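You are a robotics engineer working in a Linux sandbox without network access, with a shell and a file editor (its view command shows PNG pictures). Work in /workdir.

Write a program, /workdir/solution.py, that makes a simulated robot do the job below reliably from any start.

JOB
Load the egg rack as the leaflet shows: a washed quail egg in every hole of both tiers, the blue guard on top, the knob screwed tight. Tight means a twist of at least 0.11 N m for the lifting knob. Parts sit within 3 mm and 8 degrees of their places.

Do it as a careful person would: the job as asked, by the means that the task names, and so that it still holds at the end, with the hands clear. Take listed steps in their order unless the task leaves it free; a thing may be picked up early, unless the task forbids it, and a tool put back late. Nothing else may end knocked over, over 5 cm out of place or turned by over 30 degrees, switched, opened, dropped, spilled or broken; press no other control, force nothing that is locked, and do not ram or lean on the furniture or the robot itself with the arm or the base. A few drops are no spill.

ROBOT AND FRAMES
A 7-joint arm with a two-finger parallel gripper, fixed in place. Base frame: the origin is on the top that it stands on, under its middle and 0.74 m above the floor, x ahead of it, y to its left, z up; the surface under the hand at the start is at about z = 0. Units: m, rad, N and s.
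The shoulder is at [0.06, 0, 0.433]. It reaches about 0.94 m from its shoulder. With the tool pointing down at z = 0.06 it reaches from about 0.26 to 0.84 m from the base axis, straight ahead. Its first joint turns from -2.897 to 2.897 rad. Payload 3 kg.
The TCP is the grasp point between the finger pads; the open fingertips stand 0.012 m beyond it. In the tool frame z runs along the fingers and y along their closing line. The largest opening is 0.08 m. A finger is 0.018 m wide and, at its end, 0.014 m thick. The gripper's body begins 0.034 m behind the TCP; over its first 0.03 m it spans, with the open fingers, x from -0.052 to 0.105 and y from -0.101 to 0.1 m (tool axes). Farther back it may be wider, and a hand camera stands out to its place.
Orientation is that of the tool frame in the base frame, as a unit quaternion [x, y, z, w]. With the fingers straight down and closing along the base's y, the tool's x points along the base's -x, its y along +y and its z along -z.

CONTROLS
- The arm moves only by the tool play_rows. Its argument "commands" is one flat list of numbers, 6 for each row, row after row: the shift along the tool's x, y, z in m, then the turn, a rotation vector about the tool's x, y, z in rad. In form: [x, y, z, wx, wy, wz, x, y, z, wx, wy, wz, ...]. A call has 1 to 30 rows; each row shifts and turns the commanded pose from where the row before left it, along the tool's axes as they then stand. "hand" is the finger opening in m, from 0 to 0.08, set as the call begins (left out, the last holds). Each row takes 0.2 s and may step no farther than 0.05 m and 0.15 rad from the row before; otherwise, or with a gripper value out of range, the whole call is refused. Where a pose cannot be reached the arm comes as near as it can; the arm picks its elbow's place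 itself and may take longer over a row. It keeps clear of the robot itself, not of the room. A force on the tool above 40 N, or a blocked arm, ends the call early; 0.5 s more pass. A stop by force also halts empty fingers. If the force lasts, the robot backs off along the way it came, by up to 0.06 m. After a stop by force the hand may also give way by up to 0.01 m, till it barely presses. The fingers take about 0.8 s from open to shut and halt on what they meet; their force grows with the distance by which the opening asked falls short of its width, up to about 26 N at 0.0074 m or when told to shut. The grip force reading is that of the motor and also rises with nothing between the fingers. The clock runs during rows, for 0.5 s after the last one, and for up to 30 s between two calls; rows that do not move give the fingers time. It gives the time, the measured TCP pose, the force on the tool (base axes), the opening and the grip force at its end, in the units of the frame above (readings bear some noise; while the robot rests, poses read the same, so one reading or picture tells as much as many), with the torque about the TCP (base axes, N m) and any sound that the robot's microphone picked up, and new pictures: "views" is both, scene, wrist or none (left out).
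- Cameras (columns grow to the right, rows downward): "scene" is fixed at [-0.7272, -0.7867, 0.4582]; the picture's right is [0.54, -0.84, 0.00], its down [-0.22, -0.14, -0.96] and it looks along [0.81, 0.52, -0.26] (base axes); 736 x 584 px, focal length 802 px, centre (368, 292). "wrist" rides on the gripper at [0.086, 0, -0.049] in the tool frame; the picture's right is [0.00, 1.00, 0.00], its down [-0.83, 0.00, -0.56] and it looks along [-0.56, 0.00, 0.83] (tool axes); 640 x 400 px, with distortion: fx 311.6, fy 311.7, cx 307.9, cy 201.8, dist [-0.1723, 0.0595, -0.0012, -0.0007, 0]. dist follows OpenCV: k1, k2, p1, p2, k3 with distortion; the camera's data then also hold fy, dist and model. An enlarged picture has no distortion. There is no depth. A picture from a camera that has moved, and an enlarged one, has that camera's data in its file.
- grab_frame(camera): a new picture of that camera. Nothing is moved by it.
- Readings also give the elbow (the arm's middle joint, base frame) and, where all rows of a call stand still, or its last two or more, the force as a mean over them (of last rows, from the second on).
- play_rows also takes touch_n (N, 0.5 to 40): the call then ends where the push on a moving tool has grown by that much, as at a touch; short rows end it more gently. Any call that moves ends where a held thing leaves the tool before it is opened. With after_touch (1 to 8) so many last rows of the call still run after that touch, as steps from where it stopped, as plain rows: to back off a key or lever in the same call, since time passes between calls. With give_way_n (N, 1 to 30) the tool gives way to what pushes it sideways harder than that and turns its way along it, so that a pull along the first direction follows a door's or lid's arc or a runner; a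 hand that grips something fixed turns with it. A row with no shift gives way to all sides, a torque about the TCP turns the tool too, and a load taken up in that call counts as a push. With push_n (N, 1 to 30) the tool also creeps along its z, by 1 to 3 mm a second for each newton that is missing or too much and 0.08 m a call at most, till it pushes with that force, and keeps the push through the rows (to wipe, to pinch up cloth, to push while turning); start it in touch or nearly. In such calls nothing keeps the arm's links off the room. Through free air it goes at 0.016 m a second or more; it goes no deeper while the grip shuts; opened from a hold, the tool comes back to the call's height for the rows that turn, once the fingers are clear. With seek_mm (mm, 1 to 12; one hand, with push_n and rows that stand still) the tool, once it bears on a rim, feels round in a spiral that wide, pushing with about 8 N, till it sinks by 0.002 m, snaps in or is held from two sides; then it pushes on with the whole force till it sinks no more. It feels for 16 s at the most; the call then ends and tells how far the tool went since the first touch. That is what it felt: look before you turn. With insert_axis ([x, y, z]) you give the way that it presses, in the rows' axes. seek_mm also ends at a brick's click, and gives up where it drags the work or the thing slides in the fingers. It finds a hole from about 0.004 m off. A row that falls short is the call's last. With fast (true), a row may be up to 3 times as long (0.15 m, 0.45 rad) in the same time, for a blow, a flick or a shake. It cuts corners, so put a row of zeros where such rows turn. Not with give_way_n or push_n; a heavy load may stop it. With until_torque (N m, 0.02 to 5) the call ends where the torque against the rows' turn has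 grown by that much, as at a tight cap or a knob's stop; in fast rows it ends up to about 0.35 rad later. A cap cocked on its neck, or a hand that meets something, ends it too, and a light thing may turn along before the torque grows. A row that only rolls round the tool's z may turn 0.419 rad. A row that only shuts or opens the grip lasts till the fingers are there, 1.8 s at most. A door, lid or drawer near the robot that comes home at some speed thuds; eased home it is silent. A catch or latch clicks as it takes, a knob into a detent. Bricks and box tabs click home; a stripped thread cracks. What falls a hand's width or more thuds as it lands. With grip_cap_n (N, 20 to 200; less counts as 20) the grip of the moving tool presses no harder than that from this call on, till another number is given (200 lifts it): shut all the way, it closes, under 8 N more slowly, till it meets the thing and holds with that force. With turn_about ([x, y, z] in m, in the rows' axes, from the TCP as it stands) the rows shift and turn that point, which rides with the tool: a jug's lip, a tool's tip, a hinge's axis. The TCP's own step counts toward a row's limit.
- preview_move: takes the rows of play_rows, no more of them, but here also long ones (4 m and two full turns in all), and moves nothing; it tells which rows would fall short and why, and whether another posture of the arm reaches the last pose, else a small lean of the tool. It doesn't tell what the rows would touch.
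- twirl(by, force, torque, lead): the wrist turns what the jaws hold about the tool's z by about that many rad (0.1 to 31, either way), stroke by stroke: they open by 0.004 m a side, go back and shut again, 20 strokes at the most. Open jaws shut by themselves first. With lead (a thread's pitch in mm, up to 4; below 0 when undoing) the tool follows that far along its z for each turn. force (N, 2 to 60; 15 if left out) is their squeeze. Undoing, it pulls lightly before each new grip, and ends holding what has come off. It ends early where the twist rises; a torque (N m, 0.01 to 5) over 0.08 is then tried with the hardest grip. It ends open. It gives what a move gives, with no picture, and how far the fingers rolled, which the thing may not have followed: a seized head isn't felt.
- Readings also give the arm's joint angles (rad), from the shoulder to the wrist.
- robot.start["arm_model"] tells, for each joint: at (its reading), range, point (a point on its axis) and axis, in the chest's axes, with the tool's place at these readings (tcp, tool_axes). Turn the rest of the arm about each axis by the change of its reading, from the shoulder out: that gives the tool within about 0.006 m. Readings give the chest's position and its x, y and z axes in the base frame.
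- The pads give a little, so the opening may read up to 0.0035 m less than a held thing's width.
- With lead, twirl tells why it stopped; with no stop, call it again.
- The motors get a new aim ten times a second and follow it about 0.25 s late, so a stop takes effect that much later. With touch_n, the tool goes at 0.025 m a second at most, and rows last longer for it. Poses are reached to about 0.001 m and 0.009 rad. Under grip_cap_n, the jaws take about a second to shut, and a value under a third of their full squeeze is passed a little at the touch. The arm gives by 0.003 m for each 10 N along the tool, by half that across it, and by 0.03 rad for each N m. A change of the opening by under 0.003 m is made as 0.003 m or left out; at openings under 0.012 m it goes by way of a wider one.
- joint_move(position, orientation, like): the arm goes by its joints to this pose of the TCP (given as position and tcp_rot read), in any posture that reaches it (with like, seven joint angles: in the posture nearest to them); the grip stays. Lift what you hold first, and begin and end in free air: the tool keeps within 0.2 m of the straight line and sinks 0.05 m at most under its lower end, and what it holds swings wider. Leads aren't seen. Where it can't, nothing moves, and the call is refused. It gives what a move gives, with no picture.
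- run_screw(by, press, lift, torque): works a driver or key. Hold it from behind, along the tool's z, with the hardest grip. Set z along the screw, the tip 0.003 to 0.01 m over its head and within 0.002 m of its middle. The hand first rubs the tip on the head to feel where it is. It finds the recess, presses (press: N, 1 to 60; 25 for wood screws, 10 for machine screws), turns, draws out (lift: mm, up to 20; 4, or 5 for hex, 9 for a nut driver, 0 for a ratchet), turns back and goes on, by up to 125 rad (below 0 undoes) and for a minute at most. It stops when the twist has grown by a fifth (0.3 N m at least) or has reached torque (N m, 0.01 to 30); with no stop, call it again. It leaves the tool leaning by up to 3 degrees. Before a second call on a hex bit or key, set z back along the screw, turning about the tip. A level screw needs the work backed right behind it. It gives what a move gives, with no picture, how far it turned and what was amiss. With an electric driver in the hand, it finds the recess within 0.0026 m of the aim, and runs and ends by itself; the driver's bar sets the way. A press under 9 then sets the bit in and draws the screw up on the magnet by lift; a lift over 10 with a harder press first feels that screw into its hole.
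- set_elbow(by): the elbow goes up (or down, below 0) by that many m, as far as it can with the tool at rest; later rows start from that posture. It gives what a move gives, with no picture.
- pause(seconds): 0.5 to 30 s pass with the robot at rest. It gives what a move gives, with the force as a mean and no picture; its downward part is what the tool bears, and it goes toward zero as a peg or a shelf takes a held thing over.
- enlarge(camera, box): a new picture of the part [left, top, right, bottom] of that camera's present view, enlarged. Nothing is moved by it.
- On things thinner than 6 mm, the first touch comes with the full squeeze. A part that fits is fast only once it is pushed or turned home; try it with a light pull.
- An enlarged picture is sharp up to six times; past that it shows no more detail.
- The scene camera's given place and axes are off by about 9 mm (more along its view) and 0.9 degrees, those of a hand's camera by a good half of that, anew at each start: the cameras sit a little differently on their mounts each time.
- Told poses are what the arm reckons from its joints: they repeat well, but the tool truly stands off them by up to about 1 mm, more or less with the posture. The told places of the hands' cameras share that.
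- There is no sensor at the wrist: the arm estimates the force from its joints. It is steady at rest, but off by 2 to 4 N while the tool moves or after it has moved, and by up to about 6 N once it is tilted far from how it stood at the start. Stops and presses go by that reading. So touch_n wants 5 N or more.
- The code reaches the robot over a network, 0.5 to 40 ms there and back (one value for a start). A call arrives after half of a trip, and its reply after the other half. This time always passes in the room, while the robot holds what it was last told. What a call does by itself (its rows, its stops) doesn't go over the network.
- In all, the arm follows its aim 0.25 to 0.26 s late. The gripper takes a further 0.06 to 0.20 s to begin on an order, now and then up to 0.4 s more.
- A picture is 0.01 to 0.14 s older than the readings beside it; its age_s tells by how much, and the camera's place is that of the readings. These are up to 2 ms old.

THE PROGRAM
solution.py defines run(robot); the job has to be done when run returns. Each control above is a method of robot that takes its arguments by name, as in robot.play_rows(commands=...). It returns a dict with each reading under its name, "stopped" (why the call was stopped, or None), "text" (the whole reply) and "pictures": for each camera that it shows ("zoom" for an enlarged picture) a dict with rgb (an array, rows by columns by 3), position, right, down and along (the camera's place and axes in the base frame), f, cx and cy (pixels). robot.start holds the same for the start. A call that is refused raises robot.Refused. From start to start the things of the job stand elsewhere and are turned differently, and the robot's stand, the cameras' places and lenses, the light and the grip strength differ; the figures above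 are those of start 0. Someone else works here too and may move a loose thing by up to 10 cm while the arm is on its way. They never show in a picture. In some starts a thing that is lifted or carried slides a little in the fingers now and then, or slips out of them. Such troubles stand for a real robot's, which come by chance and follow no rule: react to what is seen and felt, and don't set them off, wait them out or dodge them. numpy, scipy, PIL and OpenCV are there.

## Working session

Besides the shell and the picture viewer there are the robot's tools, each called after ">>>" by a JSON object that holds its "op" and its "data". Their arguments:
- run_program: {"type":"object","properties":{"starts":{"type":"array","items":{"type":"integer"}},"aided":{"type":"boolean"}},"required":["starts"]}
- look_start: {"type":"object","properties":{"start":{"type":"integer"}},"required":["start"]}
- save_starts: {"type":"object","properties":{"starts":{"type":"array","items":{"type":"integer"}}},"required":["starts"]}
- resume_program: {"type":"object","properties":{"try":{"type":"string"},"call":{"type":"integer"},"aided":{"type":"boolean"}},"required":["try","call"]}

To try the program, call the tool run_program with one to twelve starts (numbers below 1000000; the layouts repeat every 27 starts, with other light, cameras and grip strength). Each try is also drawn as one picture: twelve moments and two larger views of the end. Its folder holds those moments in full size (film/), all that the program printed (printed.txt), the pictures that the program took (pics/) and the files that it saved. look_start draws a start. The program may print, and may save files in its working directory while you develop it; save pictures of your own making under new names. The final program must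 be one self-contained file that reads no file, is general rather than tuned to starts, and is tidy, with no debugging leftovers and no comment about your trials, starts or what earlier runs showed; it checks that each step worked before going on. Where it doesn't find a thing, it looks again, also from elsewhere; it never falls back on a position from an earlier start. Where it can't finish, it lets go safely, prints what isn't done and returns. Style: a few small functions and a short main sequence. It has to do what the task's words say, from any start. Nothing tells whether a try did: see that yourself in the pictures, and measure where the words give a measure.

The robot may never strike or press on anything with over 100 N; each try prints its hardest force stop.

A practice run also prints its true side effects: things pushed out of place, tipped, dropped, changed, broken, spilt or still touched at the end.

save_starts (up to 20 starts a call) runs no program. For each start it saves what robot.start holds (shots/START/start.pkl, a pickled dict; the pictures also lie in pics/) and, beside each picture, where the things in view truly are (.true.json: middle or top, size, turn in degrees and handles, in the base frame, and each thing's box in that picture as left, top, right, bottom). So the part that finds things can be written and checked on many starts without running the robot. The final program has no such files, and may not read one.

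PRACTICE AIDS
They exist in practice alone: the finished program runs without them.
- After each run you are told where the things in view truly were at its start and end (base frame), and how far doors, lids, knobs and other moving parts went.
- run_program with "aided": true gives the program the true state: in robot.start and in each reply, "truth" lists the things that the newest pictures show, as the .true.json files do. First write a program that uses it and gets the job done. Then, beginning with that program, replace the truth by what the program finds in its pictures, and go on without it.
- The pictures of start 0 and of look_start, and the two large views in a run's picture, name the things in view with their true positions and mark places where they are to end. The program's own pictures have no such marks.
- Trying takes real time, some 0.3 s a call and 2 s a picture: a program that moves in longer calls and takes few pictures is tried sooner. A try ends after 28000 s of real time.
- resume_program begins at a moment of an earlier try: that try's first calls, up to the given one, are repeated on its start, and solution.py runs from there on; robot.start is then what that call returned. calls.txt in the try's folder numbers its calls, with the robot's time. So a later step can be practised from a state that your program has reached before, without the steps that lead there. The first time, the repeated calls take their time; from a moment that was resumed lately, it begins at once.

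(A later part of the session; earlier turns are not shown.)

```bash
cd /workdir && cat src/a_head.py src/b_shapes.py src/c_vision.py
```

```text
"""Load the egg rack: tier, six eggs, spacer, tier, six eggs, guard, knob.

Lengths are in m, angles in rad, poses are 4x4 matrices. A thing's frame lies in
the middle of its underside, with z up.
"""
from dataclasses import dataclass
from typing import Callable

import cv2
import numpy as np
from scipy.optimize import least_squares
from scipy.spatial.distance import cdist
from scipy.spatial.transform import Rotation

DEG = np.pi / 180
SIXTH = 60 * DEG
UP = np.array([0.0, 0.0, 1.0])
inv = np.linalg.inv


class Trouble(Exception):
    """A step did not work."""


# ---------------------------------------------------------------- geometry

def frame(position=(0, 0, 0), turn=(0, 0, 0)):
    pose = np.eye(4)
    pose[:3, :3] = Rotation.from_rotvec(turn).as_matrix()
    pose[:3, 3] = position
    return pose


def upright(xy, z, yaw=0.0):
    return frame((xy[0], xy[1], z), (0, 0, yaw))


def shifted(pose, shift):
    return frame(shift) @ pose


def nudged(pose, step):
    """The pose shifted by step[:3] and turned about its origin by step[3:], in base axes."""
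    return frame(pose[:3, 3] + step[:3], step[3:]) @ frame(-pose[:3, 3]) @ pose


def apply(pose, points):
    return np.asarray(points) @ pose[:3, :3].T + pose[:3, 3]


def yaw_of(pose):
    return np.arctan2(pose[1, 0], pose[0, 0])


def tilt_of(pose):
    return np.arccos(min(1.0, abs(pose[2, 2])))


def apart(a, b):
    """The distance between two poses, as seen from above."""
    return np.linalg.norm(a[:2, 3] - b[:2, 3])


def polar(radius, angle, z=0.0):
    return np.stack(np.broadcast_arrays(radius * np.cos(angle), radius * np.sin(angle), z), -1)


def wrapped(angle, period=2 * np.pi):
    return (angle + period / 2) % period - period / 2


# ---------------------------------------------------------------- the things
# An outline is an array of short strokes, (n, 2, 3), as seen from the point `eye`.

DISCS = {"tier": (0.066, 0.0105), "guard": (0.058, 0.006)}      # radius of the disc and of its holes
HOLE_CIRCLE = 0.046
HEX_CORNER, HEX_TOP, TAPER_TOP, STUD_RADIUS, STUD_TOP = 0.0058, 0.113, 0.119, 0.0029, 0.134
EGG_RADII, EGG_TAPER = np.array([0.0133, 0.0133, 0.0165]), 0.14        # it stands on its pointed end
TRAY_TOP, BOARD_TOP, EGG_ON_BOARD = 0.010, 0.022, 0.013
EGG_IN_TIER = -0.0050                   # an egg's lower end, from its tier's underside
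LOWER_SEAT, SPACER_SEAT, UPPER_SEAT, GUARD_SEAT, KNOB_SEAT = 0.024, 0.057, 0.073, 0.106, 0.122


def line(a, b, count=8):
    along = (np.arange(count)[:, None] + [0.5, 0.51]) / count
    return a + along[..., None] * (np.asarray(b) - a)


def polygon(corners, count=8):
    return np.vstack([line(a, b, count) for a, b in zip(corners, np.roll(corners, -1, 0))])


def circle(radius, z, count, eye=None, side=0, middle=(0, 0, 0)):
    """A level circle; side 1 keeps the half nearest to the eye, -1 the farther half."""
    ring = polar(radius, np.linspace(0, 2 * np.pi, count, False)[:, None] + [0, 0.01], z)
    if eye is not None:
        ring = ring[side * np.sum(ring[:, 0, :2] * (eye - middle - ring[:, 0])[:, :2], 1) >= 0]
    return ring + middle


def flanks(radius, low, high, eye, count=8):
    """The two sides of an upright cylinder, where the eye is far enough off its axis."""
    off = np.inf if eye is None else radius / np.hypot(*eye[:2])
    if off > 0.4:
        return np.zeros((0, 2, 3))
    angles = np.arctan2(eye[1], eye[0]) + np.arccos(off) * np.array([-1, 1])
    return np.vstack([line(polar(radius, a, low), polar(radius, a, high), count) for a in angles])


def disc_outline(name, height):
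    radius, hole = DISCS[name]

    def outline(eye):
        corners = np.arange(6) * SIXTH
        return np.vstack([circle(radius, 0.003, 96, eye, -1), polygon(polar(0.0061, corners, height), 4)]
                         + [circle(hole, 0.003, 24, eye, 1, m) for m in polar(HOLE_CIRCLE, corners)])
    return outline


def spacer_outline(eye):
    return np.vstack([circle(0.0115, 0.0155, 48, eye, -1), circle(0.0115, 0.0005, 48, eye, 1),
                      circle(0.0062, 0.0147, 32, eye, 1), flanks(0.0115, 0.001, 0.015, eye, 4)])


def knob_outline(eye):
    steep = eye[2] - 0.03 > 0.85 * np.hypot(*eye[:2])
    return np.vstack([circle(0.017, 0.027, 48, eye, -1) if steep else circle(0.014, 0.030, 48, eye, -1),
                      circle(0.014, 0.030, 16, eye, 1), circle(0.017, 0.0168, 48, eye, 1),
                      flanks(0.017, 0.017, 0.027, eye, 4)])


def egg_outline(eye):
    ray = (eye - 0.017 * UP) / EGG_RADII
    distance = np.linalg.norm(ray)
    across = np.linalg.svd(ray[None])[2][1:]
    ring = circle(np.sqrt(1 - distance ** -2), 0, 64)[..., :2] @ across + ray / distance ** 2
    ring[..., :2] *= 1 + EGG_TAPER * ring[..., 2:]
    return ring * EGG_RADII + 0.017 * UP


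def post_outline(eye, low):
    """The stud, and the hexagonal post down to the height `low`."""
    strokes = [circle(0.002, STUD_TOP, 12), flanks(STUD_RADIUS, 0.123, 0.132, eye, 10)]
    for corner in np.arange(6) * SIXTH if low < HEX_TOP else ():
        facing = polar(1, corner + SIXTH * np.array([-0.5, 0.5])) @ eye > HEX_CORNER
        shoulder = polar(HEX_CORNER, corner, HEX_TOP)
        if facing.any():
            strokes += [line(polar(HEX_CORNER, corner, low), shoulder, 12),
                        line(shoulder, polar(STUD_RADIUS, corner, TAPER_TOP), 4)]
        if facing[1]:
            strokes.append(line(shoulder, polar(HEX_CORNER, corner + SIXTH, HEX_TOP), 5))
    return np.vstack(strokes)


def rack_shape(parts):
    """The rack with these parts on it, whose poses are given in its own frame."""
    discs = [part for part in parts if part.shape in (TIER, GUARD)]
    level = discs[-1].pose[2, 3] if discs else 0.0
    eggs = [part.pose for part in parts if part.shape is EGG and part.pose[2, 3] > level - 0.01]
    bare = max([0.05] + [part.pose[2, 3] + part.shape.height + 0.002 for part in parts if part.shape is not EGG])

    def outline(eye):
        if discs:
            radius, hole = DISCS[discs[-1].shape.name]
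            strokes = [circle(radius, level + 0.003, 96, eye, -1)]
            strokes += [circle(hole, level + 0.003, 24, eye, 1, m) for m in polar(HOLE_CIRCLE, np.arange(6) * SIXTH)
                        if eye is not None and not any(np.linalg.norm(egg[:2, 3] - m[:2]) < 0.01 for egg in eggs)]
        else:
            strokes = [circle(0.0695, 0.011, 72, eye, -1), circle(0.0118, 0.0235, 16, eye, -1)]
        if eye is not None:
            strokes += [apply(egg, egg_outline(apply(inv(egg), eye))[::3]) for egg in eggs]
            strokes += [post_outline(eye, bare)] if bare < STUD_TOP else []
        return np.vstack(strokes)

    bulk = [column(0.0075, 0.02, 0.112), column(0.005, 0.117, 0.132)] + [part.bulk() for part in parts]
    return Shape("rack", outline, np.vstack(bulk), rest=0.0, period=SIXTH, width=0.011, tips=0.099)


def tray_shape(name, length, width, top, rim):
    """A flat tray or board with a rim along its +x side."""
    x, y = length / 2, width / 2
    strokes = np.vstack([line((-x, side, top), (x - 0.008, side, top), 30) for side in (-y, y)]
                        + [line((edge, -y, z), (edge, y, z), 30) for edge, z in ((-x, top), (x, rim))])
    bulk = balls(line((x - 0.003, -y, rim - 0.004), (x - 0.003, y, rim - 0.004), 60)[:, 0], 0.0045)
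    return Shape(name, lambda eye: strokes, bulk, rest=0.0, period=2 * np.pi)


def on_leaflet(across, up):
    """A point of the leaflet, which leans back along +x."""
    return np.stack(np.broadcast_arrays(up * 0.5, across, up * 0.866), -1)


def leaflet_outline(eye):
    strokes = [line(on_leaflet(-0.21, s), on_leaflet(0.21, s), 40) for s in (0.001, 0.091, 0.297)]
    if eye is not None:
        strokes += [line(on_leaflet(y, 0), on_leaflet(y, 0.297), 20) for y in (-0.21, 0.21)]
    return np.vstack(strokes)


def column(radius, low, high, xy=(0, 0)):
    """Balls (x, y, z, radius) that fill an upright cylinder."""
    heights = np.linspace(low, high, int((high - low) / radius) + 2)
    return np.array([(*xy, z, radius) for z in heights])


def balls(points, radius):
    points = np.reshape(points, (-1, 3))
    return np.c_[points, np.full(len(points), radius)]


def disc_bulk(radius, height):
    return np.vstack([column(0.011, 0.008, height - 0.008),
                      balls(polar(radius - 0.002, np.arange(24) * 15 * DEG, 0.0015), 0.002),
                      balls(polar(radius * np.array([[0.4], [0.7]]), np.arange(12) * 30 * DEG, -0.001), 0.0)])


@dataclass(eq=False)
class Shape:
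    name: str
    outline: Callable
    bulk: np.ndarray            # balls that the hand has to keep clear of
    rest: float = TRAY_TOP      # the height of its underside where it is kept
    period: float = 0.0         # it looks the same after this turn; 0 if it is round
    height: float = 0.0
    width: float = 0.022        # where it is gripped
    tips: float = 0.0           # how far above its underside the fingertips end
    blot: tuple = ()            # if found by colour: weights of log R, G, B; radius, height, least contrast


TIER = Shape("tier", disc_outline("tier", 0.033), disc_bulk(0.066, 0.033), period=SIXTH, height=0.033, tips=0.018)
GUARD = Shape("guard", disc_outline("guard", 0.016), disc_bulk(0.058, 0.016), period=SIXTH, height=0.016, tips=0.005)
SPACER = Shape("spacer", spacer_outline, column(0.012, 0.007, 0.009), height=0.016, width=0.023, tips=0.003,
               blot=((1, -1, 0), 0.011, 0.010, 0.2))
KNOB = Shape("knob", knob_outline, column(0.018, 0.015, 0.018), height=0.030, width=0.034, tips=0.014,
             blot=((-0.5, -0.5, 0), 0.017, 0.021, 0.35))
EGG = Shape("egg", egg_outline, np.array([(0, 0, 0.0195, 0.0137), (0, 0, 0.011, 0.011)]),
            rest=EGG_ON_BOARD, height=0.034, width=0.027, tips=0.0108, blot=((1, -1, 0), 0.0135, 0.019, 0.1))
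TRAY = tray_shape("tray", 0.282, 0.308, TRAY_TOP, 0.030)
BOARD = tray_shape("egg board", 0.179, 0.220, BOARD_TOP, 0.032)
LEAFLET = Shape("leaflet", leaflet_outline,
                balls(on_leaflet(*np.meshgrid(np.linspace(-0.21, 0.21, 15), np.linspace(0, 0.3, 11))), 0.025),
                rest=0.0, period=2 * np.pi)
WALL = Shape("wall", None, balls((20.15, 0, 0.3), 20.0))        # behind the leaflet, as one huge ball


@dataclass(eq=False)
class Thing:
    shape: Shape
    pose: np.ndarray

    def bulk(self):
        return np.c_[apply(self.pose, self.shape.bulk[:, :3]), self.shape.bulk[:, 3]]


def finger_boxes(opening):
    """Boxes (lower corner, upper corner) round the two fingers, in the tool frame."""
    near = opening / 2
    boxes = [((-0.009, near, -0.009), (0.009, near + 0.014, 0.012)),
             ((-0.010, near + 0.006, -0.016), (0.010, near + 0.020, -0.009)),
             ((-0.011, near + 0.010, -0.036), (0.011, near + 0.027, -0.016))]
    return np.sort([np.multiply(box, (1, side, 1)) for box in boxes for side in (1, -1)], axis=1)


# ---------------------------------------------------------------- seeing

class View:
    """A picture of the hand's camera, with the fingers masked out."""

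    def __init__(self, picture, tool, opening, mount):
        self.rgb = picture["rgb"].astype(np.float32)
        self.focal = np.array([picture["f"], picture.get("fy", picture["f"])])
        self.centre = np.array([picture["cx"], picture["cy"]]) - 0.5
        self.lens = picture.get("dist", np.zeros(5))
        self.tool, self.camera = tool, tool @ mount
        self.free = np.zeros(self.rgb.shape[:2], np.uint8)
        self.free[3:-3, 3:-3] = 1
        for low, high in finger_boxes(opening) + [[-0.001], [0.001]]:
            self.hide(apply(tool, np.stack(np.meshgrid(*zip(low, high)), -1).reshape(-1, 3)))

    def pixels(self, points, camera=None):
        local = apply(inv(self.camera if camera is None else camera), points)
        x, y = np.moveaxis(np.clip(local[..., :2] / np.maximum(local[..., 2:], 1e-3), -3, 3), -1, 0)
        k1, k2, p1, p2, k3 = self.lens
        r = x * x + y * y
        gain = 1 + r * (k1 + r * (k2 + r * k3))
        return self.centre + self.focal * np.stack([x * gain + 2 * p1 * x * y + p2 * (r + 2 * x * x),
                                                    y * gain + p1 * (r + 2 * y * y) + 2 * p2 * x * y], -1)

    def scale(self, point):
        """Pixels for each metre at this point."""
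        return self.focal[0] / np.linalg.norm(point - self.camera[:3, 3])

    def hide(self, points):
        cv2.fillConvexPoly(self.free, cv2.convexHull(np.clip(self.pixels(points), -9e3, 9e3).astype(np.int32)), 0)

    def sample(self, image, pixels):
        return cv2.remap(image, pixels.astype(np.float32), None, cv2.INTER_LINEAR)

    def smoothed(self, sigma):
        return cv2.GaussianBlur(self.rgb, (0, 0), max(0.6, sigma))

    def from_above(self, grid, z):
        """The picture laid on a level grid of points at the height z, and where it is valid."""
        pixels = self.pixels(np.dstack([grid, np.full(grid.shape[:2], z)]))
        cell = np.linalg.norm(grid[0, 1] - grid[0, 0]) * self.scale(np.r_[grid.mean((0, 1)), z])
        valid = cv2.erode(self.sample(self.free, pixels), np.ones((5, 5)))
        return self.sample(self.smoothed(0.4 * cell), pixels), valid.astype(np.float32)

    def strokes(self, shape, pose):
        """The visible part of a shape's outline: its points, their pixels and their normals."""
        strokes = shape.outline(apply(inv(pose), self.camera[:3, 3]))
        ends = self.pixels(apply(pose, strokes))
        along = ends[:, 1] - ends[:, 0]
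        normals = along[:, ::-1] * [-1, 1] / (np.linalg.norm(along, axis=1)[:, None] + 1e-12)
        seen = self.sample(self.free, ends[:, :1])[:, 0] > 0
        return strokes[seen, 0], ends[seen, 0], normals[seen]

    def edges(self, shape, pose, window):
        """For each visible point of the outline, the clearest edge within `window` of it."""
        points, pixels, normals = self.strokes(shape, pose)
        if not len(points):
            return points, pixels, normals, np.zeros(0), 1.0
        reach = max(2.0, window * self.scale(apply(pose, points.mean(0))))
        steps = np.linspace(-reach, reach, 25)
        across = self.sample(self.smoothed(reach / 10), pixels[:, None] + normals[:, None] * steps[:, None])
        slope = np.linalg.norm(across[:, 2:] - across[:, :-2], axis=2)
        inner = slope[:, 1:-1]
        peaks = inner * (inner >= slope[:, :-2]) * (inner >= slope[:, 2:])
        best = np.argmax(peaks * np.exp(-0.7 * (steps[2:-2] / reach) ** 2), 1)
        before, peak, after = (slope[np.arange(len(best)), best + k] for k in range(3))
        offset = steps[best + 2] + np.clip((before - after) / (before - 2 * peak + after - 1e-6), -1, 1) * reach / 24
        weight = peaks.max(1) / (peaks.max(1) + 1.5)
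        return points, pixels + normals * offset[:, None], normals, weight, reach


# The ways in which a thing may differ from a guess: rows of shifts and turns.
LEVEL = np.diag([0.02, 0.02, 0, 0, 0, 0.3])[[0, 1, 5]]
ANY_WAY = np.diag([0.02, 0.02, 0.02, 0.05, 0.05, 0.3])
FINE = (0.002, 0.0015, 0.001, 0.0007, 0.0005)


def fit(shape, pose, views, ways=LEVEL, windows=FINE):
    """Lay the outline on the edges in the views. Gives the pose and the share of it that matches."""
    ways = ways * [1, 1, 1, 1, 1, shape.period > 0]
    guess, step = pose, np.zeros(len(ways))
    for window in windows:
        matches = [(view, *view.edges(shape, pose, window)) for view in views]

        def misses(step, weighted=True):
            moved = nudged(guess, step @ ways)
            return np.concatenate([np.sum((view.pixels(apply(moved, points)) - pixels) * normals, 1) / reach
                                   * (weight if weighted else 1 / (weight > 0.3).clip(1e-6))
                                   for view, points, pixels, normals, weight, reach in matches])

        step = least_squares(lambda s: np.r_[misses(s), 0.1 * s], step, loss="cauchy", f_scale=0.2, max_nfev=8).x
        pose = nudged(guess, step @ ways)
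    return pose, np.sum(abs(misses(step, False)) < 0.35) / max(20, len(misses(step)))


def scan(shape, poses, views, blur):
    """Of the poses, the one whose outline runs best along the edges in the views."""
    scores = np.zeros(len(poses))
    for view in views:
        image = view.smoothed(blur * view.scale(poses[0][:3, 3]))
        slopes = cv2.Sobel(image, -1, 1, 0), cv2.Sobel(image, -1, 0, 1)
        faint = 4 * np.median(np.sum(slopes[0] ** 2 + slopes[1] ** 2, 2))
        for k, pose in enumerate(poses):
            _, pixels, normals = view.strokes(shape, pose)
            if len(pixels):
                x, y = (view.sample(slope, pixels[:, None])[:, 0] for slope in slopes)
                across = np.sum((x * normals[:, :1] + y * normals[:, 1:]) ** 2, 1)
                scores[k] += np.sum(across / (np.sum(x * x + y * y, 1) + faint)) / (len(pixels) + 10)
    return poses[scores.argmax()]


def round_about(pose, span, axes=np.eye(3)[:2]):
    """The pose shifted all over a small square."""
    ticks = np.linspace(-span, span, 13)
    return [shifted(pose, a * axes[0] + b * axes[1]) for a in ticks for b in ticks]


def outline_scores(shape, view, grid, yaws):
    """How well the shape's level edges match the picture, for each yaw and point of the grid."""
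    cell = np.linalg.norm(grid[0, 1] - grid[0, 0])
    outline = shape.outline(None)
    half = int(np.linalg.norm(outline[..., :2], axis=2).max() / cell) + 3
    levels = outline[:, 0, 2].round(4)
    scores = np.zeros((len(yaws), *grid.shape[:2]), np.float32)
    for level in np.unique(levels):
        image, valid = view.from_above(grid, shape.rest + level)
        slope = cv2.Sobel(image, -1, 1, 0) + 1j * cv2.Sobel(image, -1, 0, 1)
        field = np.sum(slope ** 2, 2) / (np.sum(abs(slope) ** 2, 2) + 1500) * valid
        field = cv2.GaussianBlur(np.dstack([field.real, field.imag]).astype(np.float32), (0, 0), 0.7)
        field = cv2.copyMakeBorder(field, half, half, half, half, cv2.BORDER_CONSTANT)
        for score, yaw in zip(scores, yaws):
            ends = outline[levels == level, :, :2] @ [1, 1j] * np.exp(1j * yaw) / cell + half * (1 + 1j)
            normal = -np.exp(2j * np.angle(ends[:, 1] - ends[:, 0]))
            pattern = np.zeros((2 * half + 1, 2 * half + 1, 2), np.float32)
            np.add.at(pattern, (np.rint(ends[:, 0].imag).astype(int), np.rint(ends[:, 0].real).astype(int)),
                      np.c_[normal.real, normal.imag])
            score += cv2.matchTemplate(field, pattern, cv2.TM_CCORR) / len(outline)
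    return scores


def blot_scores(shape, view, grid):
    """How much the colour at each point of the grid stands out from that on nearly all sides of it."""
    weights, radius, height, _ = shape.blot
    radius /= np.linalg.norm(grid[0, 1] - grid[0, 0])
    image, valid = view.from_above(grid, shape.rest + height)
    tint = (np.log(image + 12) @ weights).astype(np.float32)
    middle = cv2.GaussianBlur(tint, (0, 0), 0.45 * radius)
    around = np.where(valid, cv2.GaussianBlur(tint, (0, 0), 0.2 * radius), 9)
    sides = [np.roll(around, np.rint(shift[:2]).astype(int), (0, 1))
             for shift in polar(1.75 * radius, np.arange(12) * 30 * DEG)]
    return ((middle - np.sort(sides, 0)[-2]) * valid)[None]


def search(shape, views, middle, span, cell, count=1, yaws=None, taken=()):
    """The best places for a shape within `span` of `middle`, apart from the discs (xy, radius) taken."""
    size = 2.2 * shape.blot[1] if shape.blot else np.linalg.norm(shape.outline(None)[..., :2], axis=2).max()
    ticks = np.arange(-span - size, span + size, cell)
    grid = np.dstack(np.meshgrid(ticks, ticks)) + middle[:2]
    if yaws is None:
        yaws = np.arange(0, shape.period or 1e-6, 5 * DEG)
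    scores = np.max([blot_scores(shape, view, grid) if shape.blot else outline_scores(shape, view, grid, yaws)
                     for view in views], 0)
    best, found = scores.max(0) * (abs(grid - middle[:2]).max(2) <= span), []
    for _ in range(count):
        for xy, radius in taken:
            best[np.linalg.norm(grid - xy, axis=2) < radius] = 0
        at = np.unravel_index(best.argmax(), best.shape)
        if best[at] < (shape.blot[3] if shape.blot else 0.15):
            break
        found.append(upright(grid[at], shape.rest, yaws[scores[(slice(None), *at)].argmax()]))
        log('  search', shape.name, float(best[at]), found[-1]) #DBG
        taken = [(grid[at], 0.025 if shape.blot else 0.1)]
    return found


def mount_error_from(thing, views):
    """The offset of the camera on its mount that makes the views of one disc agree."""
    sightings = []
    for view in views:
        pose = search(thing.shape, [view], thing.pose[:3, 3], 0.03, 0.001)
        if not pose:
            continue
        pose, match = fit(thing.shape, pose[0], [view], ANY_WAY, (0.004, 0.004, 0.003) + FINE)
        points = view.strokes(thing.shape, pose)[0]
        if match > 0.6:
            turn = wrapped(yaw_of(thing.pose) - yaw_of(pose), SIXTH) + yaw_of(pose) - yaw_of(thing.pose)
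            sightings.append((view, apply(frame(turn=-turn * UP), points), view.pixels(apply(pose, points))))
    if len(sightings) < 4:
        raise Trouble("too few good views to check the camera by")

    def misses(x):
        pose = nudged(thing.pose, np.r_[x[6:8], 0, 0, 0, x[8]])
        return np.concatenate([(view.pixels(apply(pose, points), view.camera @ frame(x[:3], x[3:6])) - pixels).ravel()
                               / view.scale(pose[:3, 3]) for view, points, pixels in sightings]
                              + [0.4 * x[:3], 0.2 * x[3:6]]) * 1000

    result = least_squares(misses, np.zeros(9), x_scale=0.001)
    if np.sqrt(np.mean(result.fun ** 2)) > 0.7:
        raise Trouble("the views of the " + thing.shape.name + " do not agree")
    log('calib rms', np.sqrt(np.mean(result.fun ** 2)), len(sightings), result.x[:3] * 1000, result.x[3:6] / DEG) #DBG
    return frame(result.x[:3], result.x[3:6])
```

```bash
cd /workdir && cat src/d_arm.py src/e_cell.py
```

```text
# ---------------------------------------------------------------- the arm

SHOULDER = np.array([0.06, 0.0])
STAND = np.array([(-0.21, -0.135), (0.147, 0.205)])          # corners of the plate that carries the arm
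PAD = np.array([0.0, 0.0, 0.003])                            # the middle of the pads, in the tool frame
HAND_BOXES = np.array([((-0.021, -0.103, -0.060), (0.021, 0.103, -0.034)),      # body
                       ((-0.030, -0.103, -0.107), (0.030, 0.103, -0.060)),
                       ((-0.053, -0.018, -0.085), (-0.020, 0.018, -0.046)),     # box on its back
                       ((0.078, -0.014, -0.084), (0.113, 0.014, -0.049)),       # camera
                       ((0.020, -0.006, -0.100), (0.050, 0.006, -0.080)),       # its bracket
                       ((0.050, -0.006, -0.092), (0.080, 0.006, -0.068)),
                       ((-0.045, -0.045, -0.107), (0.045, 0.045, -0.098)),      # flange
                       ((-0.060, -0.103, -0.150), (0.050, 0.103, -0.107)),
                       ((-0.048, -0.048, -0.260), (0.048, 0.048, -0.150))])
STAND_BULK = np.vstack([balls(polygon(np.array([(-0.2, -0.125, 0.085), (0.137, -0.125, 0.085),
                                                (0.137, 0.195, 0.085), (-0.2, 0.195, 0.085)]), 24)[:, 0], 0.02),
                        column(0.04, 0.12, 0.9, (-0.16, 0.167))])
TRUNK_BULK = np.vstack([column(0.072, 0.13, 0.3, SHOULDER), column(0.095, 0.36, 0.44, SHOULDER)])
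POSTURES = [(0, 0), (1, 0), (-1, 0), (0.4, 1.9), (-0.4, -1.9)]      # first guesses for the 3rd and 5th joint
TRAVEL_HEIGHT = 0.195
CHANCE = np.random.default_rng(0)


def attitude(yaw, lean):
    """The tool's turn. Its camera looks toward `yaw`, and the hand's top leans that way by `lean`."""
    return frame(turn=yaw * UP) @ frame(turn=(0, lean + np.pi, 0))


def box_gaps(tools, boxes, bulk):
    """For each tool pose, the least gap between the hand's boxes and the balls."""
    local = np.einsum("nbi,nij->nbj", bulk[:, :3] - tools[:, None, :3, 3], tools[:, :3, :3]).astype(np.float32)
    gaps = [np.linalg.norm(local - np.clip(local, low, high), axis=2) for low, high in boxes.astype(np.float32)]
    return np.min(np.min(gaps, 0) - bulk[:, 3], 1, initial=1.0)


def ball_gaps(centres, radii, bulk):
    """For each set of balls, (n, m, 3), the least gap to the other balls."""
    gaps = cdist(centres.reshape(-1, 3), bulk[:, :3]) - bulk[:, 3]
    return np.min(gaps.min(1, initial=1.0).reshape(len(centres), -1) - radii, 1)


def joint_rates(tools, pivots, axes):
    """How each joint shifts and turns the tool."""
    return np.dstack([np.cross(axes, tools[:, None, :3, 3] - pivots), 0.3 * axes])


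class Arm:
    """The robot's moves, and the model of its joints."""

    def __init__(self, robot):
        self.robot = robot
        self.note(robot.start)
        model, chest = robot.start["arm_model"], np.array(robot.start["chest position"])
        self.home, self.home_pose = np.array(model["at"]), self.pose
        self.low, self.high = np.array(model["range"]).T
        self.pivots = model["point"] + chest
        self.axes = model["axis"] / np.linalg.norm(model["axis"], axis=1)[:, None]

    def note(self, reply):
        self.pose = frame(reply["position"], Rotation.from_quat(reply["tcp_rot"]).as_rotvec())
        self.joints, self.opening = np.array(reply["joint angles"]), reply["grip_width"]
        self.force = np.array(reply["wrist_force"])
        return reply

    def forward(self, joints):
        """For rows of joint angles: the tool's poses, and each joint's pivot and axis."""
        chain, pivots, axes = np.tile(np.eye(4), (len(joints), 1, 1)), [], []
        for angles, pivot, axis in zip((joints - self.home).T[..., None, None], self.pivots, self.axes):
            pivots.append(chain[:, :3, :3] @ pivot + chain[:, :3, 3])
            axes.append(chain[:, :3, :3] @ axis)
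            cross = np.cross(np.eye(3), axis)
            chain[:, :3, :3] = chain[:, :3, :3] @ (np.eye(3) + np.sin(angles) * cross
                                                   + (1 - np.cos(angles)) * (cross @ cross))
            chain[:, :3, 3] = pivots[-1] - chain[:, :3, :3] @ pivot
        return chain @ self.home_pose, np.stack(pivots, 1), np.stack(axes, 1)

    def inverse(self, goals, joints, rounds, ease=1.0):
        """Joint angles for the goals, from the given ones on and away from their stops; and which arrive."""
        for left in range(rounds, 0, -1):
            tools, pivots, axes = self.forward(joints)
            turn = Rotation.from_matrix(goals[:, :3, :3] @ tools[:, :3, :3].transpose(0, 2, 1))
            error = np.c_[goals[:, :3, 3] - tools[:, :3, 3], 0.3 * turn.as_rotvec()][..., None]
            rates = joint_rates(tools, pivots, axes)
            push = (0.6 * (np.exp((self.low - joints) / 0.12) - np.exp((joints - self.high) / 0.12))
                    - joints * [0, 0, 0.08, 0, 0, 0, 0])[..., None] * ease * (left > 4)
            back = rates.transpose(0, 2, 1)
            step = (push + rates @ np.linalg.solve(back @ rates + 1e-4 * np.eye(6), error - back @ push))[..., 0]
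            joints = np.clip(joints + step / np.maximum(1, abs(step).max(1) / 0.4)[:, None], self.low, self.high)
        return joints, np.linalg.norm(error[..., 0], axis=1) < 0.0005

    def links(self, joints):
        """Balls along the wrist and the forearm: their centres for each posture, and their radii."""
        _, pivots, axes = self.forward(joints)
        elbow, wrist, side = pivots[:, 3], pivots[:, 5], axes[:, 5]
        up = -axes[:, 4]
        centres = [pivots[:, 6] - 0.1 * axes[:, 6], wrist, wrist + 0.075 * side, wrist + 0.1 * up + 0.07 * side,
                   wrist + 0.2 * up + 0.03 * side, wrist + 0.32 * up, elbow]
        return np.stack(centres, 1), np.array([0.06, 0.06, 0.055, 0.045, 0.06, 0.07, 0.1])

    def shoulder_gaps(self, joints):
        """How much nearer the wrist and the hand may come to the shoulder's housing."""
        tools, pivots, axes = self.forward(joints)
        housing = pivots[:, 1, None] + axes[:, 1, None] * [[-0.065], [0], [0.065]]
        centres, radii = self.links(joints)
        wrist = np.linalg.norm(centres[:, :3, None] - housing[:, None], axis=3).min(2) - radii[:3] - 0.1
        local = np.einsum("nbi,nij->nbj", housing - tools[:, None, :3, 3], tools[:, :3, :3])[:, :, None]
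        hand = np.linalg.norm(local - np.clip(local, HAND_BOXES[:, 0], HAND_BOXES[:, 1]), axis=3) - 0.075
        return np.minimum(wrist.min(1), hand.min((1, 2)))

    def rows(self, goals, step=0.03):
        rows, pose = [], self.pose
        for goal in goals:
            change = inv(pose) @ goal
            turn = Rotation.from_matrix(change[:3, :3]).as_rotvec()
            count = int(max(np.linalg.norm(change[:3, 3]) / step, np.linalg.norm(turn) / 0.12)) + 1
            rows += [np.r_[Rotation.from_rotvec(-turn * k / count).apply(change[:3, 3]), turn] / count
                     for k in range(count)]
            pose = goal
        return np.array(rows)

    def reaches(self, goals):
        commands = self.rows(goals, 0.03)[:30].ravel().tolist()
        return "would fall short" not in self.robot.preview_move(commands=commands)["text"]

    def move(self, *goals, step=0.03, **options):
        """Go through the goals on straight lines. Tells why the move was stopped, if it was."""
        rows = self.rows(goals, step)
        for first in range(0, len(rows), 30):
            reply = self.note(self.robot.play_rows(commands=rows[first:first + 30].ravel().tolist(), **options))
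            if reply["stopped"]:
                return reply["stopped"]

    def grip(self, opening, **options):
        self.note(self.robot.play_rows(commands=[0.0] * 6, hand=opening, **options))

    def swing(self, joints, halvings=3):
        """Go to a posture on a straight line of the joints. Tells why the move was stopped, if it was."""
        if abs(joints - self.joints)[:6].max() < 1.3 or not halvings:
            goal = self.forward(joints[None])[0][0]
            try:
                return self.note(self.robot.joint_move(
                    position=goal[:3, 3].tolist(), orientation=Rotation.from_matrix(goal[:3, :3]).as_quat().tolist(),
                    like=joints.tolist()))["stopped"]
            except self.robot.Refused:
                if not halvings:
                    return self.move(goal)
        return self.swing((self.joints + joints) / 2, halvings - 1) or self.swing(joints, halvings - 1)


class Planner:
    """Rates ways of the tool by how clear they keep of the things, the room and the joints' stops."""

    def __init__(self, arm, things, opening, load, whim):
        self.arm, self.load, self.whim = arm, load, whim
        self.boxes = np.vstack([HAND_BOXES, finger_boxes(opening)])
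        self.small = np.vstack([np.zeros((0, 4))] + [t.bulk() for t in things if t.shape not in (LEAFLET, WALL)])
        self.room = np.vstack([STAND_BULK] + [t.bulk() for t in things if t.shape in (LEAFLET, WALL)])

    def hand_risk(self, tools):
        """1 is a touch."""
        corners = np.vstack([np.stack(np.meshgrid(*box.T), -1).reshape(-1, 3) for box in HAND_BOXES])
        lowest = (tools[:, 2, :3] @ corners.T).min(1) + tools[:, 2, 3]
        middle = tools[:, :3, 3].mean(0)
        span = np.linalg.norm(tools[:, :3, 3] - middle, axis=1).max()
        small, room = (bulk[np.linalg.norm(bulk[:, :3] - middle, axis=1) - bulk[:, 3] < span + reach]
                       for bulk, reach in ((self.small, 0.19), (np.vstack([self.room, TRUNK_BULK]), 0.3)))
        return np.max([np.exp(-(box_gaps(tools, self.boxes, small) - 0.0005) / 0.003),
                       np.exp(-(box_gaps(tools, self.boxes, room) - 0.003) / 0.012),
                       np.exp(-(lowest - 0.018) / 0.003)], 0)

    def arm_risk(self, joints):
        centres, radii = self.arm.links(joints)
        gaps = [ball_gaps(centres, radii, np.vstack([self.room, self.small[::3]])) - 0.005,
                ball_gaps(centres[:, :3], radii[:3], TRUNK_BULK), self.arm.shoulder_gaps(joints),
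                np.min(centres[..., 2] - radii, 1) - 0.03]
        stops = np.minimum(joints - self.arm.low, self.arm.high - joints).min(1)
        return np.maximum(np.exp(-np.min(gaps, 0) / 0.015), np.exp(-(stops - 0.03) / 0.08))

    def working_risk(self, joints):
        """As arm_risk, and the arm has to be able to move the tool every way."""
        agility = np.linalg.svd(joint_rates(*self.arm.forward(joints)), compute_uv=False)[:, -1]
        return np.maximum(self.arm_risk(joints), np.exp(-(agility - 0.02) / 0.025))

    def rate(self, ways):
        """The cost of each way, (n, k, 4, 4), infinite if it can't be gone; and the posture to begin it in."""
        ways = np.array(ways)
        costs, postures = np.full(len(ways), np.inf), np.zeros((len(ways), 7))
        risks = self.hand_risk(ways.reshape(-1, 4, 4)).reshape(len(ways), -1).max(1)
        clear = np.repeat(np.flatnonzero(risks < 1), len(POSTURES))
        if not len(clear):
            return costs, postures
        first = ways[clear, 0]
        azimuth = np.arctan2(*(first[:, :2, 3] - SHOULDER).T[::-1])
        elbow, wrist = np.resize(POSTURES, (len(clear), 2)).T
        roll = wrapped(azimuth - np.arctan2(-first[:, 0, 1], first[:, 1, 1]) - 0.8 * wrist + 0.8) - 0.8
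        joints = np.stack(np.broadcast_arrays(azimuth - elbow, 0.4, elbow, 2.3, wrist, 0.7 - 0.3 * abs(wrist), roll), 1)
        begin, arrived = self.arm.inverse(first, np.clip(joints, self.arm.low, self.arm.high), 30)
        joints, risk = begin, self.working_risk(begin)
        for goals in ways[clear].transpose(1, 0, 2, 3)[1:]:
            joints, there = self.arm.inverse(goals, joints, 8, 0.3)
            arrived, risk = arrived & there, np.maximum(risk, self.working_risk(joints))
        total = (2 * risks[clear] + risk + 0.06 * abs(begin[:, [2, 4]]).sum(1)
                 + 0.05 * abs(begin - self.arm.joints).max(1) + self.whim * CHANCE.random(len(ways))[clear])
        for k in np.flatnonzero(arrived & (risk < 1)):
            if total[k] < costs[clear[k]]:
                costs[clear[k]], postures[clear[k]] = total[k], begin[k]
        return costs, postures

    def clear(self, first, last):
        """Whether the risk on a straight line of the joints is small, or no more than at its start."""
        joints = np.linspace(first, last, 4 + int(abs(last - first).max() * 14))
        tools = self.arm.forward(joints)[0]
        gaps = box_gaps(tools, self.boxes, self.small)
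        if self.load is not None:
            centres = np.einsum("nij,bj->nbi", tools[:, :3, :3], self.load[:, :3]) + tools[:, None, :3, 3]
            gaps = np.min([gaps, centres[..., 2].min(1) - 0.03,
                           ball_gaps(centres, self.load[:, 3], np.vstack([self.small, self.room, TRUNK_BULK]))], 0)
        risks = np.array([self.hand_risk(tools), self.arm_risk(joints), np.exp(-(gaps - 0.012) / 0.02)])
        return np.all(risks <= np.maximum(0.7, 1.05 * risks[:, :1]))

    def way_up(self, joints):
        """From this posture to the height for travel, if the way is clear."""
        tool = self.arm.forward(joints[None])[0]
        rise = TRAVEL_HEIGHT - tool[0, 2, 3]
        (above,), (arrived,) = self.arm.inverse(shifted(tool, rise * UP), joints[None], 10, 0.3)
        return [joints, above] if rise > 0.015 and arrived and self.clear(joints, above) else [joints]

    def route(self, goal):
        """Postures that lead to the goal: ways branch out from both ends toward high postures till two meet."""
        trees = [[self.way_up(end)] for end in (self.arm.joints, goal)]
        for turn in range(400):
            way = trees[turn % 2][-1]
            if turn:
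                target = self.arm.joints + CHANCE.random(7) * (goal - self.arm.joints)
                target = target * [1, 0, 0.3, 0, 1, 0, 1] + [0, 0, 0, 2.3, 0, 0.8, 0] + CHANCE.normal(0, 0.25, 7)
                way = min(trees[turn % 2], key=lambda known: np.linalg.norm(known[-1] - target))
                way = way + [way[-1] + (target - way[-1]) * CHANCE.uniform(0.15, 1)]
                if not self.clear(*way[-2:]):
                    continue
                trees[turn % 2].append(way)
            other = min(trees[1 - turn % 2], key=lambda known: np.linalg.norm(known[-1] - way[-1]))
            if all(self.clear(end, (way[-1] + other[-1]) / 2) for end in (way[-1], other[-1])):
                log('  route', turn, len(way + other)) if turn > 20 else 0 #DBG
                return (other + way[::-1] if turn % 2 else way + other[::-1])[1:]
        raise Trouble("there is no clear way for the arm")

# ---------------------------------------------------------------- knowing where things are

WORK_MIDDLE, WORK_SPAN = np.array([0.38, 0.05]), 0.62
YAWS = np.arange(36) * 10 * DEG
RAYS_PAST_DISC = np.array([(0, -0.45, 1), (0.6, -0.4, 1), (-0.6, -0.4, 1)])     # in the camera's axes


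def find(shape, views, middle, span, cell=0.002, count=1, besides=(), yaws=None):
    taken = [(thing.pose[:2, 3], 0.07 if thing.shape.period else 0.02) for thing in besides]
    poses = search(shape, views, middle, span, cell, count, yaws, taken)
    if len(poses) < count:
        raise Trouble("can't find the " + shape.name)
    return [Thing(shape, pose) for pose in poses]


class Bench:
    """The robot, with what it knows of the things round it."""

    def __init__(self, robot):
        self.robot, self.arm = robot, Arm(robot)
        picture = robot.start["pictures"]["wrist"]
        axes = Rotation.from_matrix(np.column_stack([picture[k] for k in ("right", "down", "along")]))
        self.mount = inv(self.arm.pose) @ frame(picture["position"], axes.as_rotvec())      # the camera on the tool
        self.lens = View(picture, self.arm.pose, self.arm.opening, self.mount)
        self.wanted = [GUARD, TIER, TIER, SPACER, KNOB] + [EGG] * 12
        self.loose, self.scenery = [], []
        self.rack, self.mounted = None, []      # the poses of mounted parts are in the rack's frame
        self.held = None                        # and that of a held part in the tool's
        self.rack_home, self.post_yaw = None, 0.0
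        self.whim = 0.0                         # chance in the choice of ways, so that a new attempt differs

    def planner(self, opening=None, without=None):
        things = [thing for thing in [self.rack, *self.loose, *self.scenery] if thing and thing is not without]
        return Planner(self.arm, things, opening or self.arm.opening, self.held and self.held.bulk(), self.whim)

    def room_at(self, xy):
        """The distance from a point of the top to the tray, the egg board and the loose parts."""
        gaps = [np.linalg.norm(thing.bulk()[:, :2] - xy, axis=1).min() - 0.015
                for thing in [*self.loose, self.scenery[2]]]
        for thing in self.scenery[:2]:
            half = abs(thing.shape.outline(None)).max((0, 1))[:2]
            gaps.append(np.linalg.norm(np.maximum(0, abs(apply(inv(thing.pose), (*xy, 0))[:2]) - half)))
        return min(gaps)

    def travel(self, posture):
        for joints in self.planner().route(posture):
            self.check(self.arm.swing(joints))

    def check(self, stopped):
        if stopped:
            raise Trouble("the arm was stopped: " + stopped)

    def picture(self, thing=None, margin=0.0, masked=True):
        """A view from where the hand is: the whole one, or enlarged round a thing."""
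        self.arm.note(self.robot.pause(seconds=0.5))
        if thing is None:
            picture = self.robot.grab_frame(camera="wrist")["pictures"]["wrist"]
        else:
            camera = self.arm.pose @ self.mount
            points = apply(thing.pose, thing.shape.outline(apply(inv(thing.pose), camera[:3, 3]))[:, 0])
            pixels = self.lens.pixels(points[:, None] + polar(margin, YAWS[::4]), camera).reshape(-1, 2)
            size = np.array(self.lens.free.shape[::-1])
            low, high = np.clip(pixels.min(0) - 6, 0, size - size // 6), np.clip(pixels.max(0) + 6, 0, size)
            box = np.r_[low, np.maximum(high, low + size // 6)].astype(int).tolist()
            picture = self.robot.enlarge(camera="wrist", box=box)["pictures"]["zoom"]
        view = View(picture, self.arm.pose, self.arm.opening, self.mount)
        if self.held and masked:
            bulk = self.held.bulk()
            view.hide(apply(self.arm.pose, bulk[:, None, :3] + (bulk[:, 3, None, None] + 0.002)
                            * np.vstack([np.eye(3), -np.eye(3)])).reshape(-1, 3))
        keep(view, picture, self) #DBG
        return view

    def face(self, point, distances, turns, ray=(0, 0, 1)):
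        """Go where the camera has the point on a ray, with the tool turned in one of these ways."""
        rays = RAYS_PAST_DISC if self.held and self.held.shape.period else np.array([ray])
        spots = [apply(self.mount, distance * ray / np.linalg.norm(ray)) for distance in distances for ray in rays]
        tools = np.array([shifted(turn, point - apply(turn, spot)) for spot in spots for turn in turns])
        costs, postures = self.planner().rate(tools[:, None])
        costs += 0.1 * np.repeat(np.arange(len(spots)), len(turns))
        costs[tools[:, 2, 3] < (TRAVEL_HEIGHT if self.held else 0)] = np.inf
        if np.isfinite(costs.min()):
            self.travel(postures[costs.argmin()])
        return np.isfinite(costs.min())

    def views_round(self, thing, height, stations):
        """Enlarged views of a thing, each from about one station: bearing, lean (degrees) and distance."""
        point = apply(thing.pose, height * UP)
        outward = np.arctan2(*(point[:2] - SHOULDER)[::-1])
        for bearing, lean, distance in stations:
            turns = [attitude(outward + (bearing + off) * DEG, (lean + more) * DEG)
                     for off in (-25, 0, 25) for more in (-8, 8)]
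            if self.face(point, (distance, distance + 0.05, distance + 0.1), turns):
                yield self.picture(thing, 0.012)

    def fan(self):
        """Views of the whole top, from high above."""
        for azimuth in np.array([80, 40, 0, -40, -80]) * DEG * (1 if self.arm.pose[1, 3] > 0 else -1):
            goal = shifted(attitude(azimuth, 15 * DEG), polar(0.33, azimuth, 0.5) + np.r_[SHOULDER, 0])
            self.travel(self.arm.inverse(goal[None], np.array([[azimuth, 0, 0, 2.2, 0, 1.2, 0]]), 20)[0][0])
            yield self.picture()

    def overview(self, point, bearing=0):
        """A whole view from above a point."""
        outward = np.arctan2(*(point[:2] - SHOULDER)[::-1]) + bearing * DEG
        turns = [attitude(outward + off * DEG, lean * DEG) for off in (-25, 0, 25) for lean in (8, 20)]
        self.face(np.r_[point[:2], 0.02], (0.44, 0.52), turns, (0, -0.18, 1))
        return self.picture()

    def get_bearings(self):
        """Find the rack, the tray and the leaflet, and check the camera's mount by views of one tier."""
        views = list(self.fan())
        guard, = find(GUARD, views, WORK_MIDDLE, WORK_SPAN, 0.003)
        tiers = find(TIER, views, guard.pose[:2, 3], 0.3, count=2, besides=[guard])
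        self.rack, = find(rack_shape([]), views, guard.pose[:2, 3], 0.4, besides=[guard, *tiers], yaws=[0])
        between = (tiers[0].pose[:3, 3] + tiers[1].pose[:3, 3]) / 2
        tray, = find(TRAY, views, between, 0.16, 0.004, yaws=np.arange(0, np.pi, 2 * DEG))
        if apply(inv(tray.pose), between)[0] > 0:
            tray.pose = tray.pose @ frame(turn=np.pi * UP)
        leaflet, = find(LEAFLET, views, self.rack.pose[:3, 3] + 0.25 * tray.pose[:3, 0], 0.22, 0.005,
                        yaws=yaw_of(tray.pose) + np.arange(-24, 25, 2) * DEG)
        board, = find(BOARD, views, 1.8 * self.rack.pose[:3, 3] - 0.8 * tray.pose[:3, 3], 0.25, 0.004,
                      yaws=yaw_of(tray.pose) + np.arange(-24, 25, 2) * DEG)
        wall = Thing(WALL, upright(leaflet.pose[:2, 3], 0.0, yaw_of(board.pose)))
        self.scenery, self.loose = [tray, board, leaflet, wall], [guard, *tiers]
        self.refit_scenery(views)
        tier = min(tiers, key=lambda thing: abs(np.linalg.norm(thing.pose[:2, 3] - SHOULDER) - 0.45))
        close = list(self.views_round(tier, 0.003, ((-90, 40, 0.17), (-40, 0, 0.25), (0, 40, 0.28),
                                                    (40, 0, 0.18), (90, 40, 0.19), (170, 5, 0.19))))
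        self.mount = self.mount @ mount_error_from(tier, close)
        for view in views:
            view.camera = view.tool @ self.mount
        self.refit_scenery(views)
        self.spot_rack(views)
        self.rack_home = self.rack.pose[:2, 3]

    def spot_rack(self, views):
        rack, discs = self.rack, [thing for thing in self.loose if thing.shape.period]
        rack.pose = find(rack.shape, views, rack.pose[:3, 3], 0.14, besides=discs, yaws=[yaw_of(rack.pose)])[0].pose

    def refit_scenery(self, views):
        for thing in self.scenery[:3]:
            thing.pose, match = fit(thing.shape, thing.pose, views, windows=(0.02, 0.012, 0.008, 0.005))
            log('scenery', thing.shape.name, thing.pose, match) #DBG
            mark(views, thing) #DBG

    def take_stock(self):
        """Find all the parts that are still to go on."""
        tray, board = (thing.pose[:3, 3] for thing in self.scenery[:2])
        views = [self.overview(point) for point in (tray, self.rack.pose[:3, 3], board)]
        found = []
        for shape in dict.fromkeys(self.wanted):
            found += find(shape, views, *((board, 0.2) if shape is EGG else (tray, 0.2)),
                          count=self.wanted.count(shape), besides=[self.rack, *found])
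        self.loose = found
        for thing in found: #DBG
            log('stock', thing.shape.name, thing.pose) #DBG
            mark(views, thing) #DBG

    def measure_rack(self):
        """Find the rack, and measure its place and the turn of its hexagon from several sides."""
        rack = self.rack
        self.spot_rack([self.overview(rack.pose[:3, 3])])
        views = list(self.views_round(rack, 0.1, [(bearing, 0, 0.17) for bearing in (-70, 0, 70)]))
        if len(views) < 2:
            raise Trouble("can't get a view of the rack")
        pose = fit(rack.shape, find(rack.shape, views, rack.pose[:3, 3], 0.02, 0.001,
                                    yaws=[yaw_of(rack.pose)])[0].pose, views)[0]
        pose = scan(rack.shape, [pose @ frame(turn=yaw * UP) for yaw in np.arange(-30, 30) * DEG], views, 0.0001)
        rack.pose, match = fit(rack.shape, pose, views, windows=(0.0007, 0.0005, 0.0003, 0.0003))
        log('post', rack.pose, match) #DBG
        mark(views, rack) #DBG
        if match < 0.4:
            raise Trouble("can't make out the rack's post")
        self.post_yaw = yaw_of(rack.pose)

    def sight(self, thing):
        """Measure a thing that stands in front of the camera. Gives how far it is from where it was thought."""
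        view = self.picture(thing, 0.025)
        yaws = [yaw_of(thing.pose)] if thing is self.rack else None
        for pose in search(thing.shape, [view], thing.pose[:3, 3], 0.014, 0.001, yaws=yaws):
            pose = upright(pose[:2, 3], thing.pose[2, 3], yaw_of(thing.pose)
                           + wrapped(yaw_of(pose) - yaw_of(thing.pose), thing.shape.period or 1e-9))
            pose, match = fit(thing.shape, scan(thing.shape, round_about(pose, 0.006), [view], 0.0005), [view],
                              LEVEL[:2] if thing is self.rack and not self.mounted else LEVEL)
            log('sight', thing.shape.name, pose, 'match', match, 'moved', apart(pose, thing.pose) * 1000) #DBG
            mark([view], Thing(thing.shape, pose)) #DBG
            if match > 0.45:
                distance, thing.pose = apart(pose, thing.pose), pose
                return distance
        return np.inf

    def measure_held(self):
        """See how the part lies in the fingers: it may have slid down, or swung round the pads."""
        shape = self.held.shape
        view = self.picture(Thing(shape, self.arm.pose @ self.held.pose), 0.012, masked=False)
        swings = np.arange(-15, 16, 3) * DEG if shape.period else [0]
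        guesses = [shifted(view.tool @ frame(PAD, (0, swing, 0)) @ frame(-PAD) @ self.held.pose, slide * UP)
                   for swing in swings for slide in np.arange(-0.016, 0.005, 0.0015 if shape.period else 0.0003)]
        ways = ANY_WAY if shape.period else ANY_WAY[2:3]
        pose, match = max((fit(shape, guess, [view], ways, FINE[0 if shape.period else 2:]) for guess in
                           (view.tool @ self.held.pose, scan(shape, guesses, [view], 0.0005 if shape.period else 0.0002))),
                          key=lambda result: result[1])
        change = inv(view.tool) @ pose @ inv(self.held.pose) #DBG
        log('held', shape.name, 'shift', (pose[:3, 3] - (view.tool @ self.held.pose)[:3, 3]) * 1000, 'turn', Rotation.from_matrix(change[:3, :3]).as_rotvec() / DEG, 'match', match, 'width', self.arm.opening * 1000) #DBG
        mark([view], Thing(shape, pose)) #DBG
        if match < 0.4:
            raise Trouble("can't make out the " + shape.name + " in the hand")
        self.held.pose = inv(view.tool) @ pose
```

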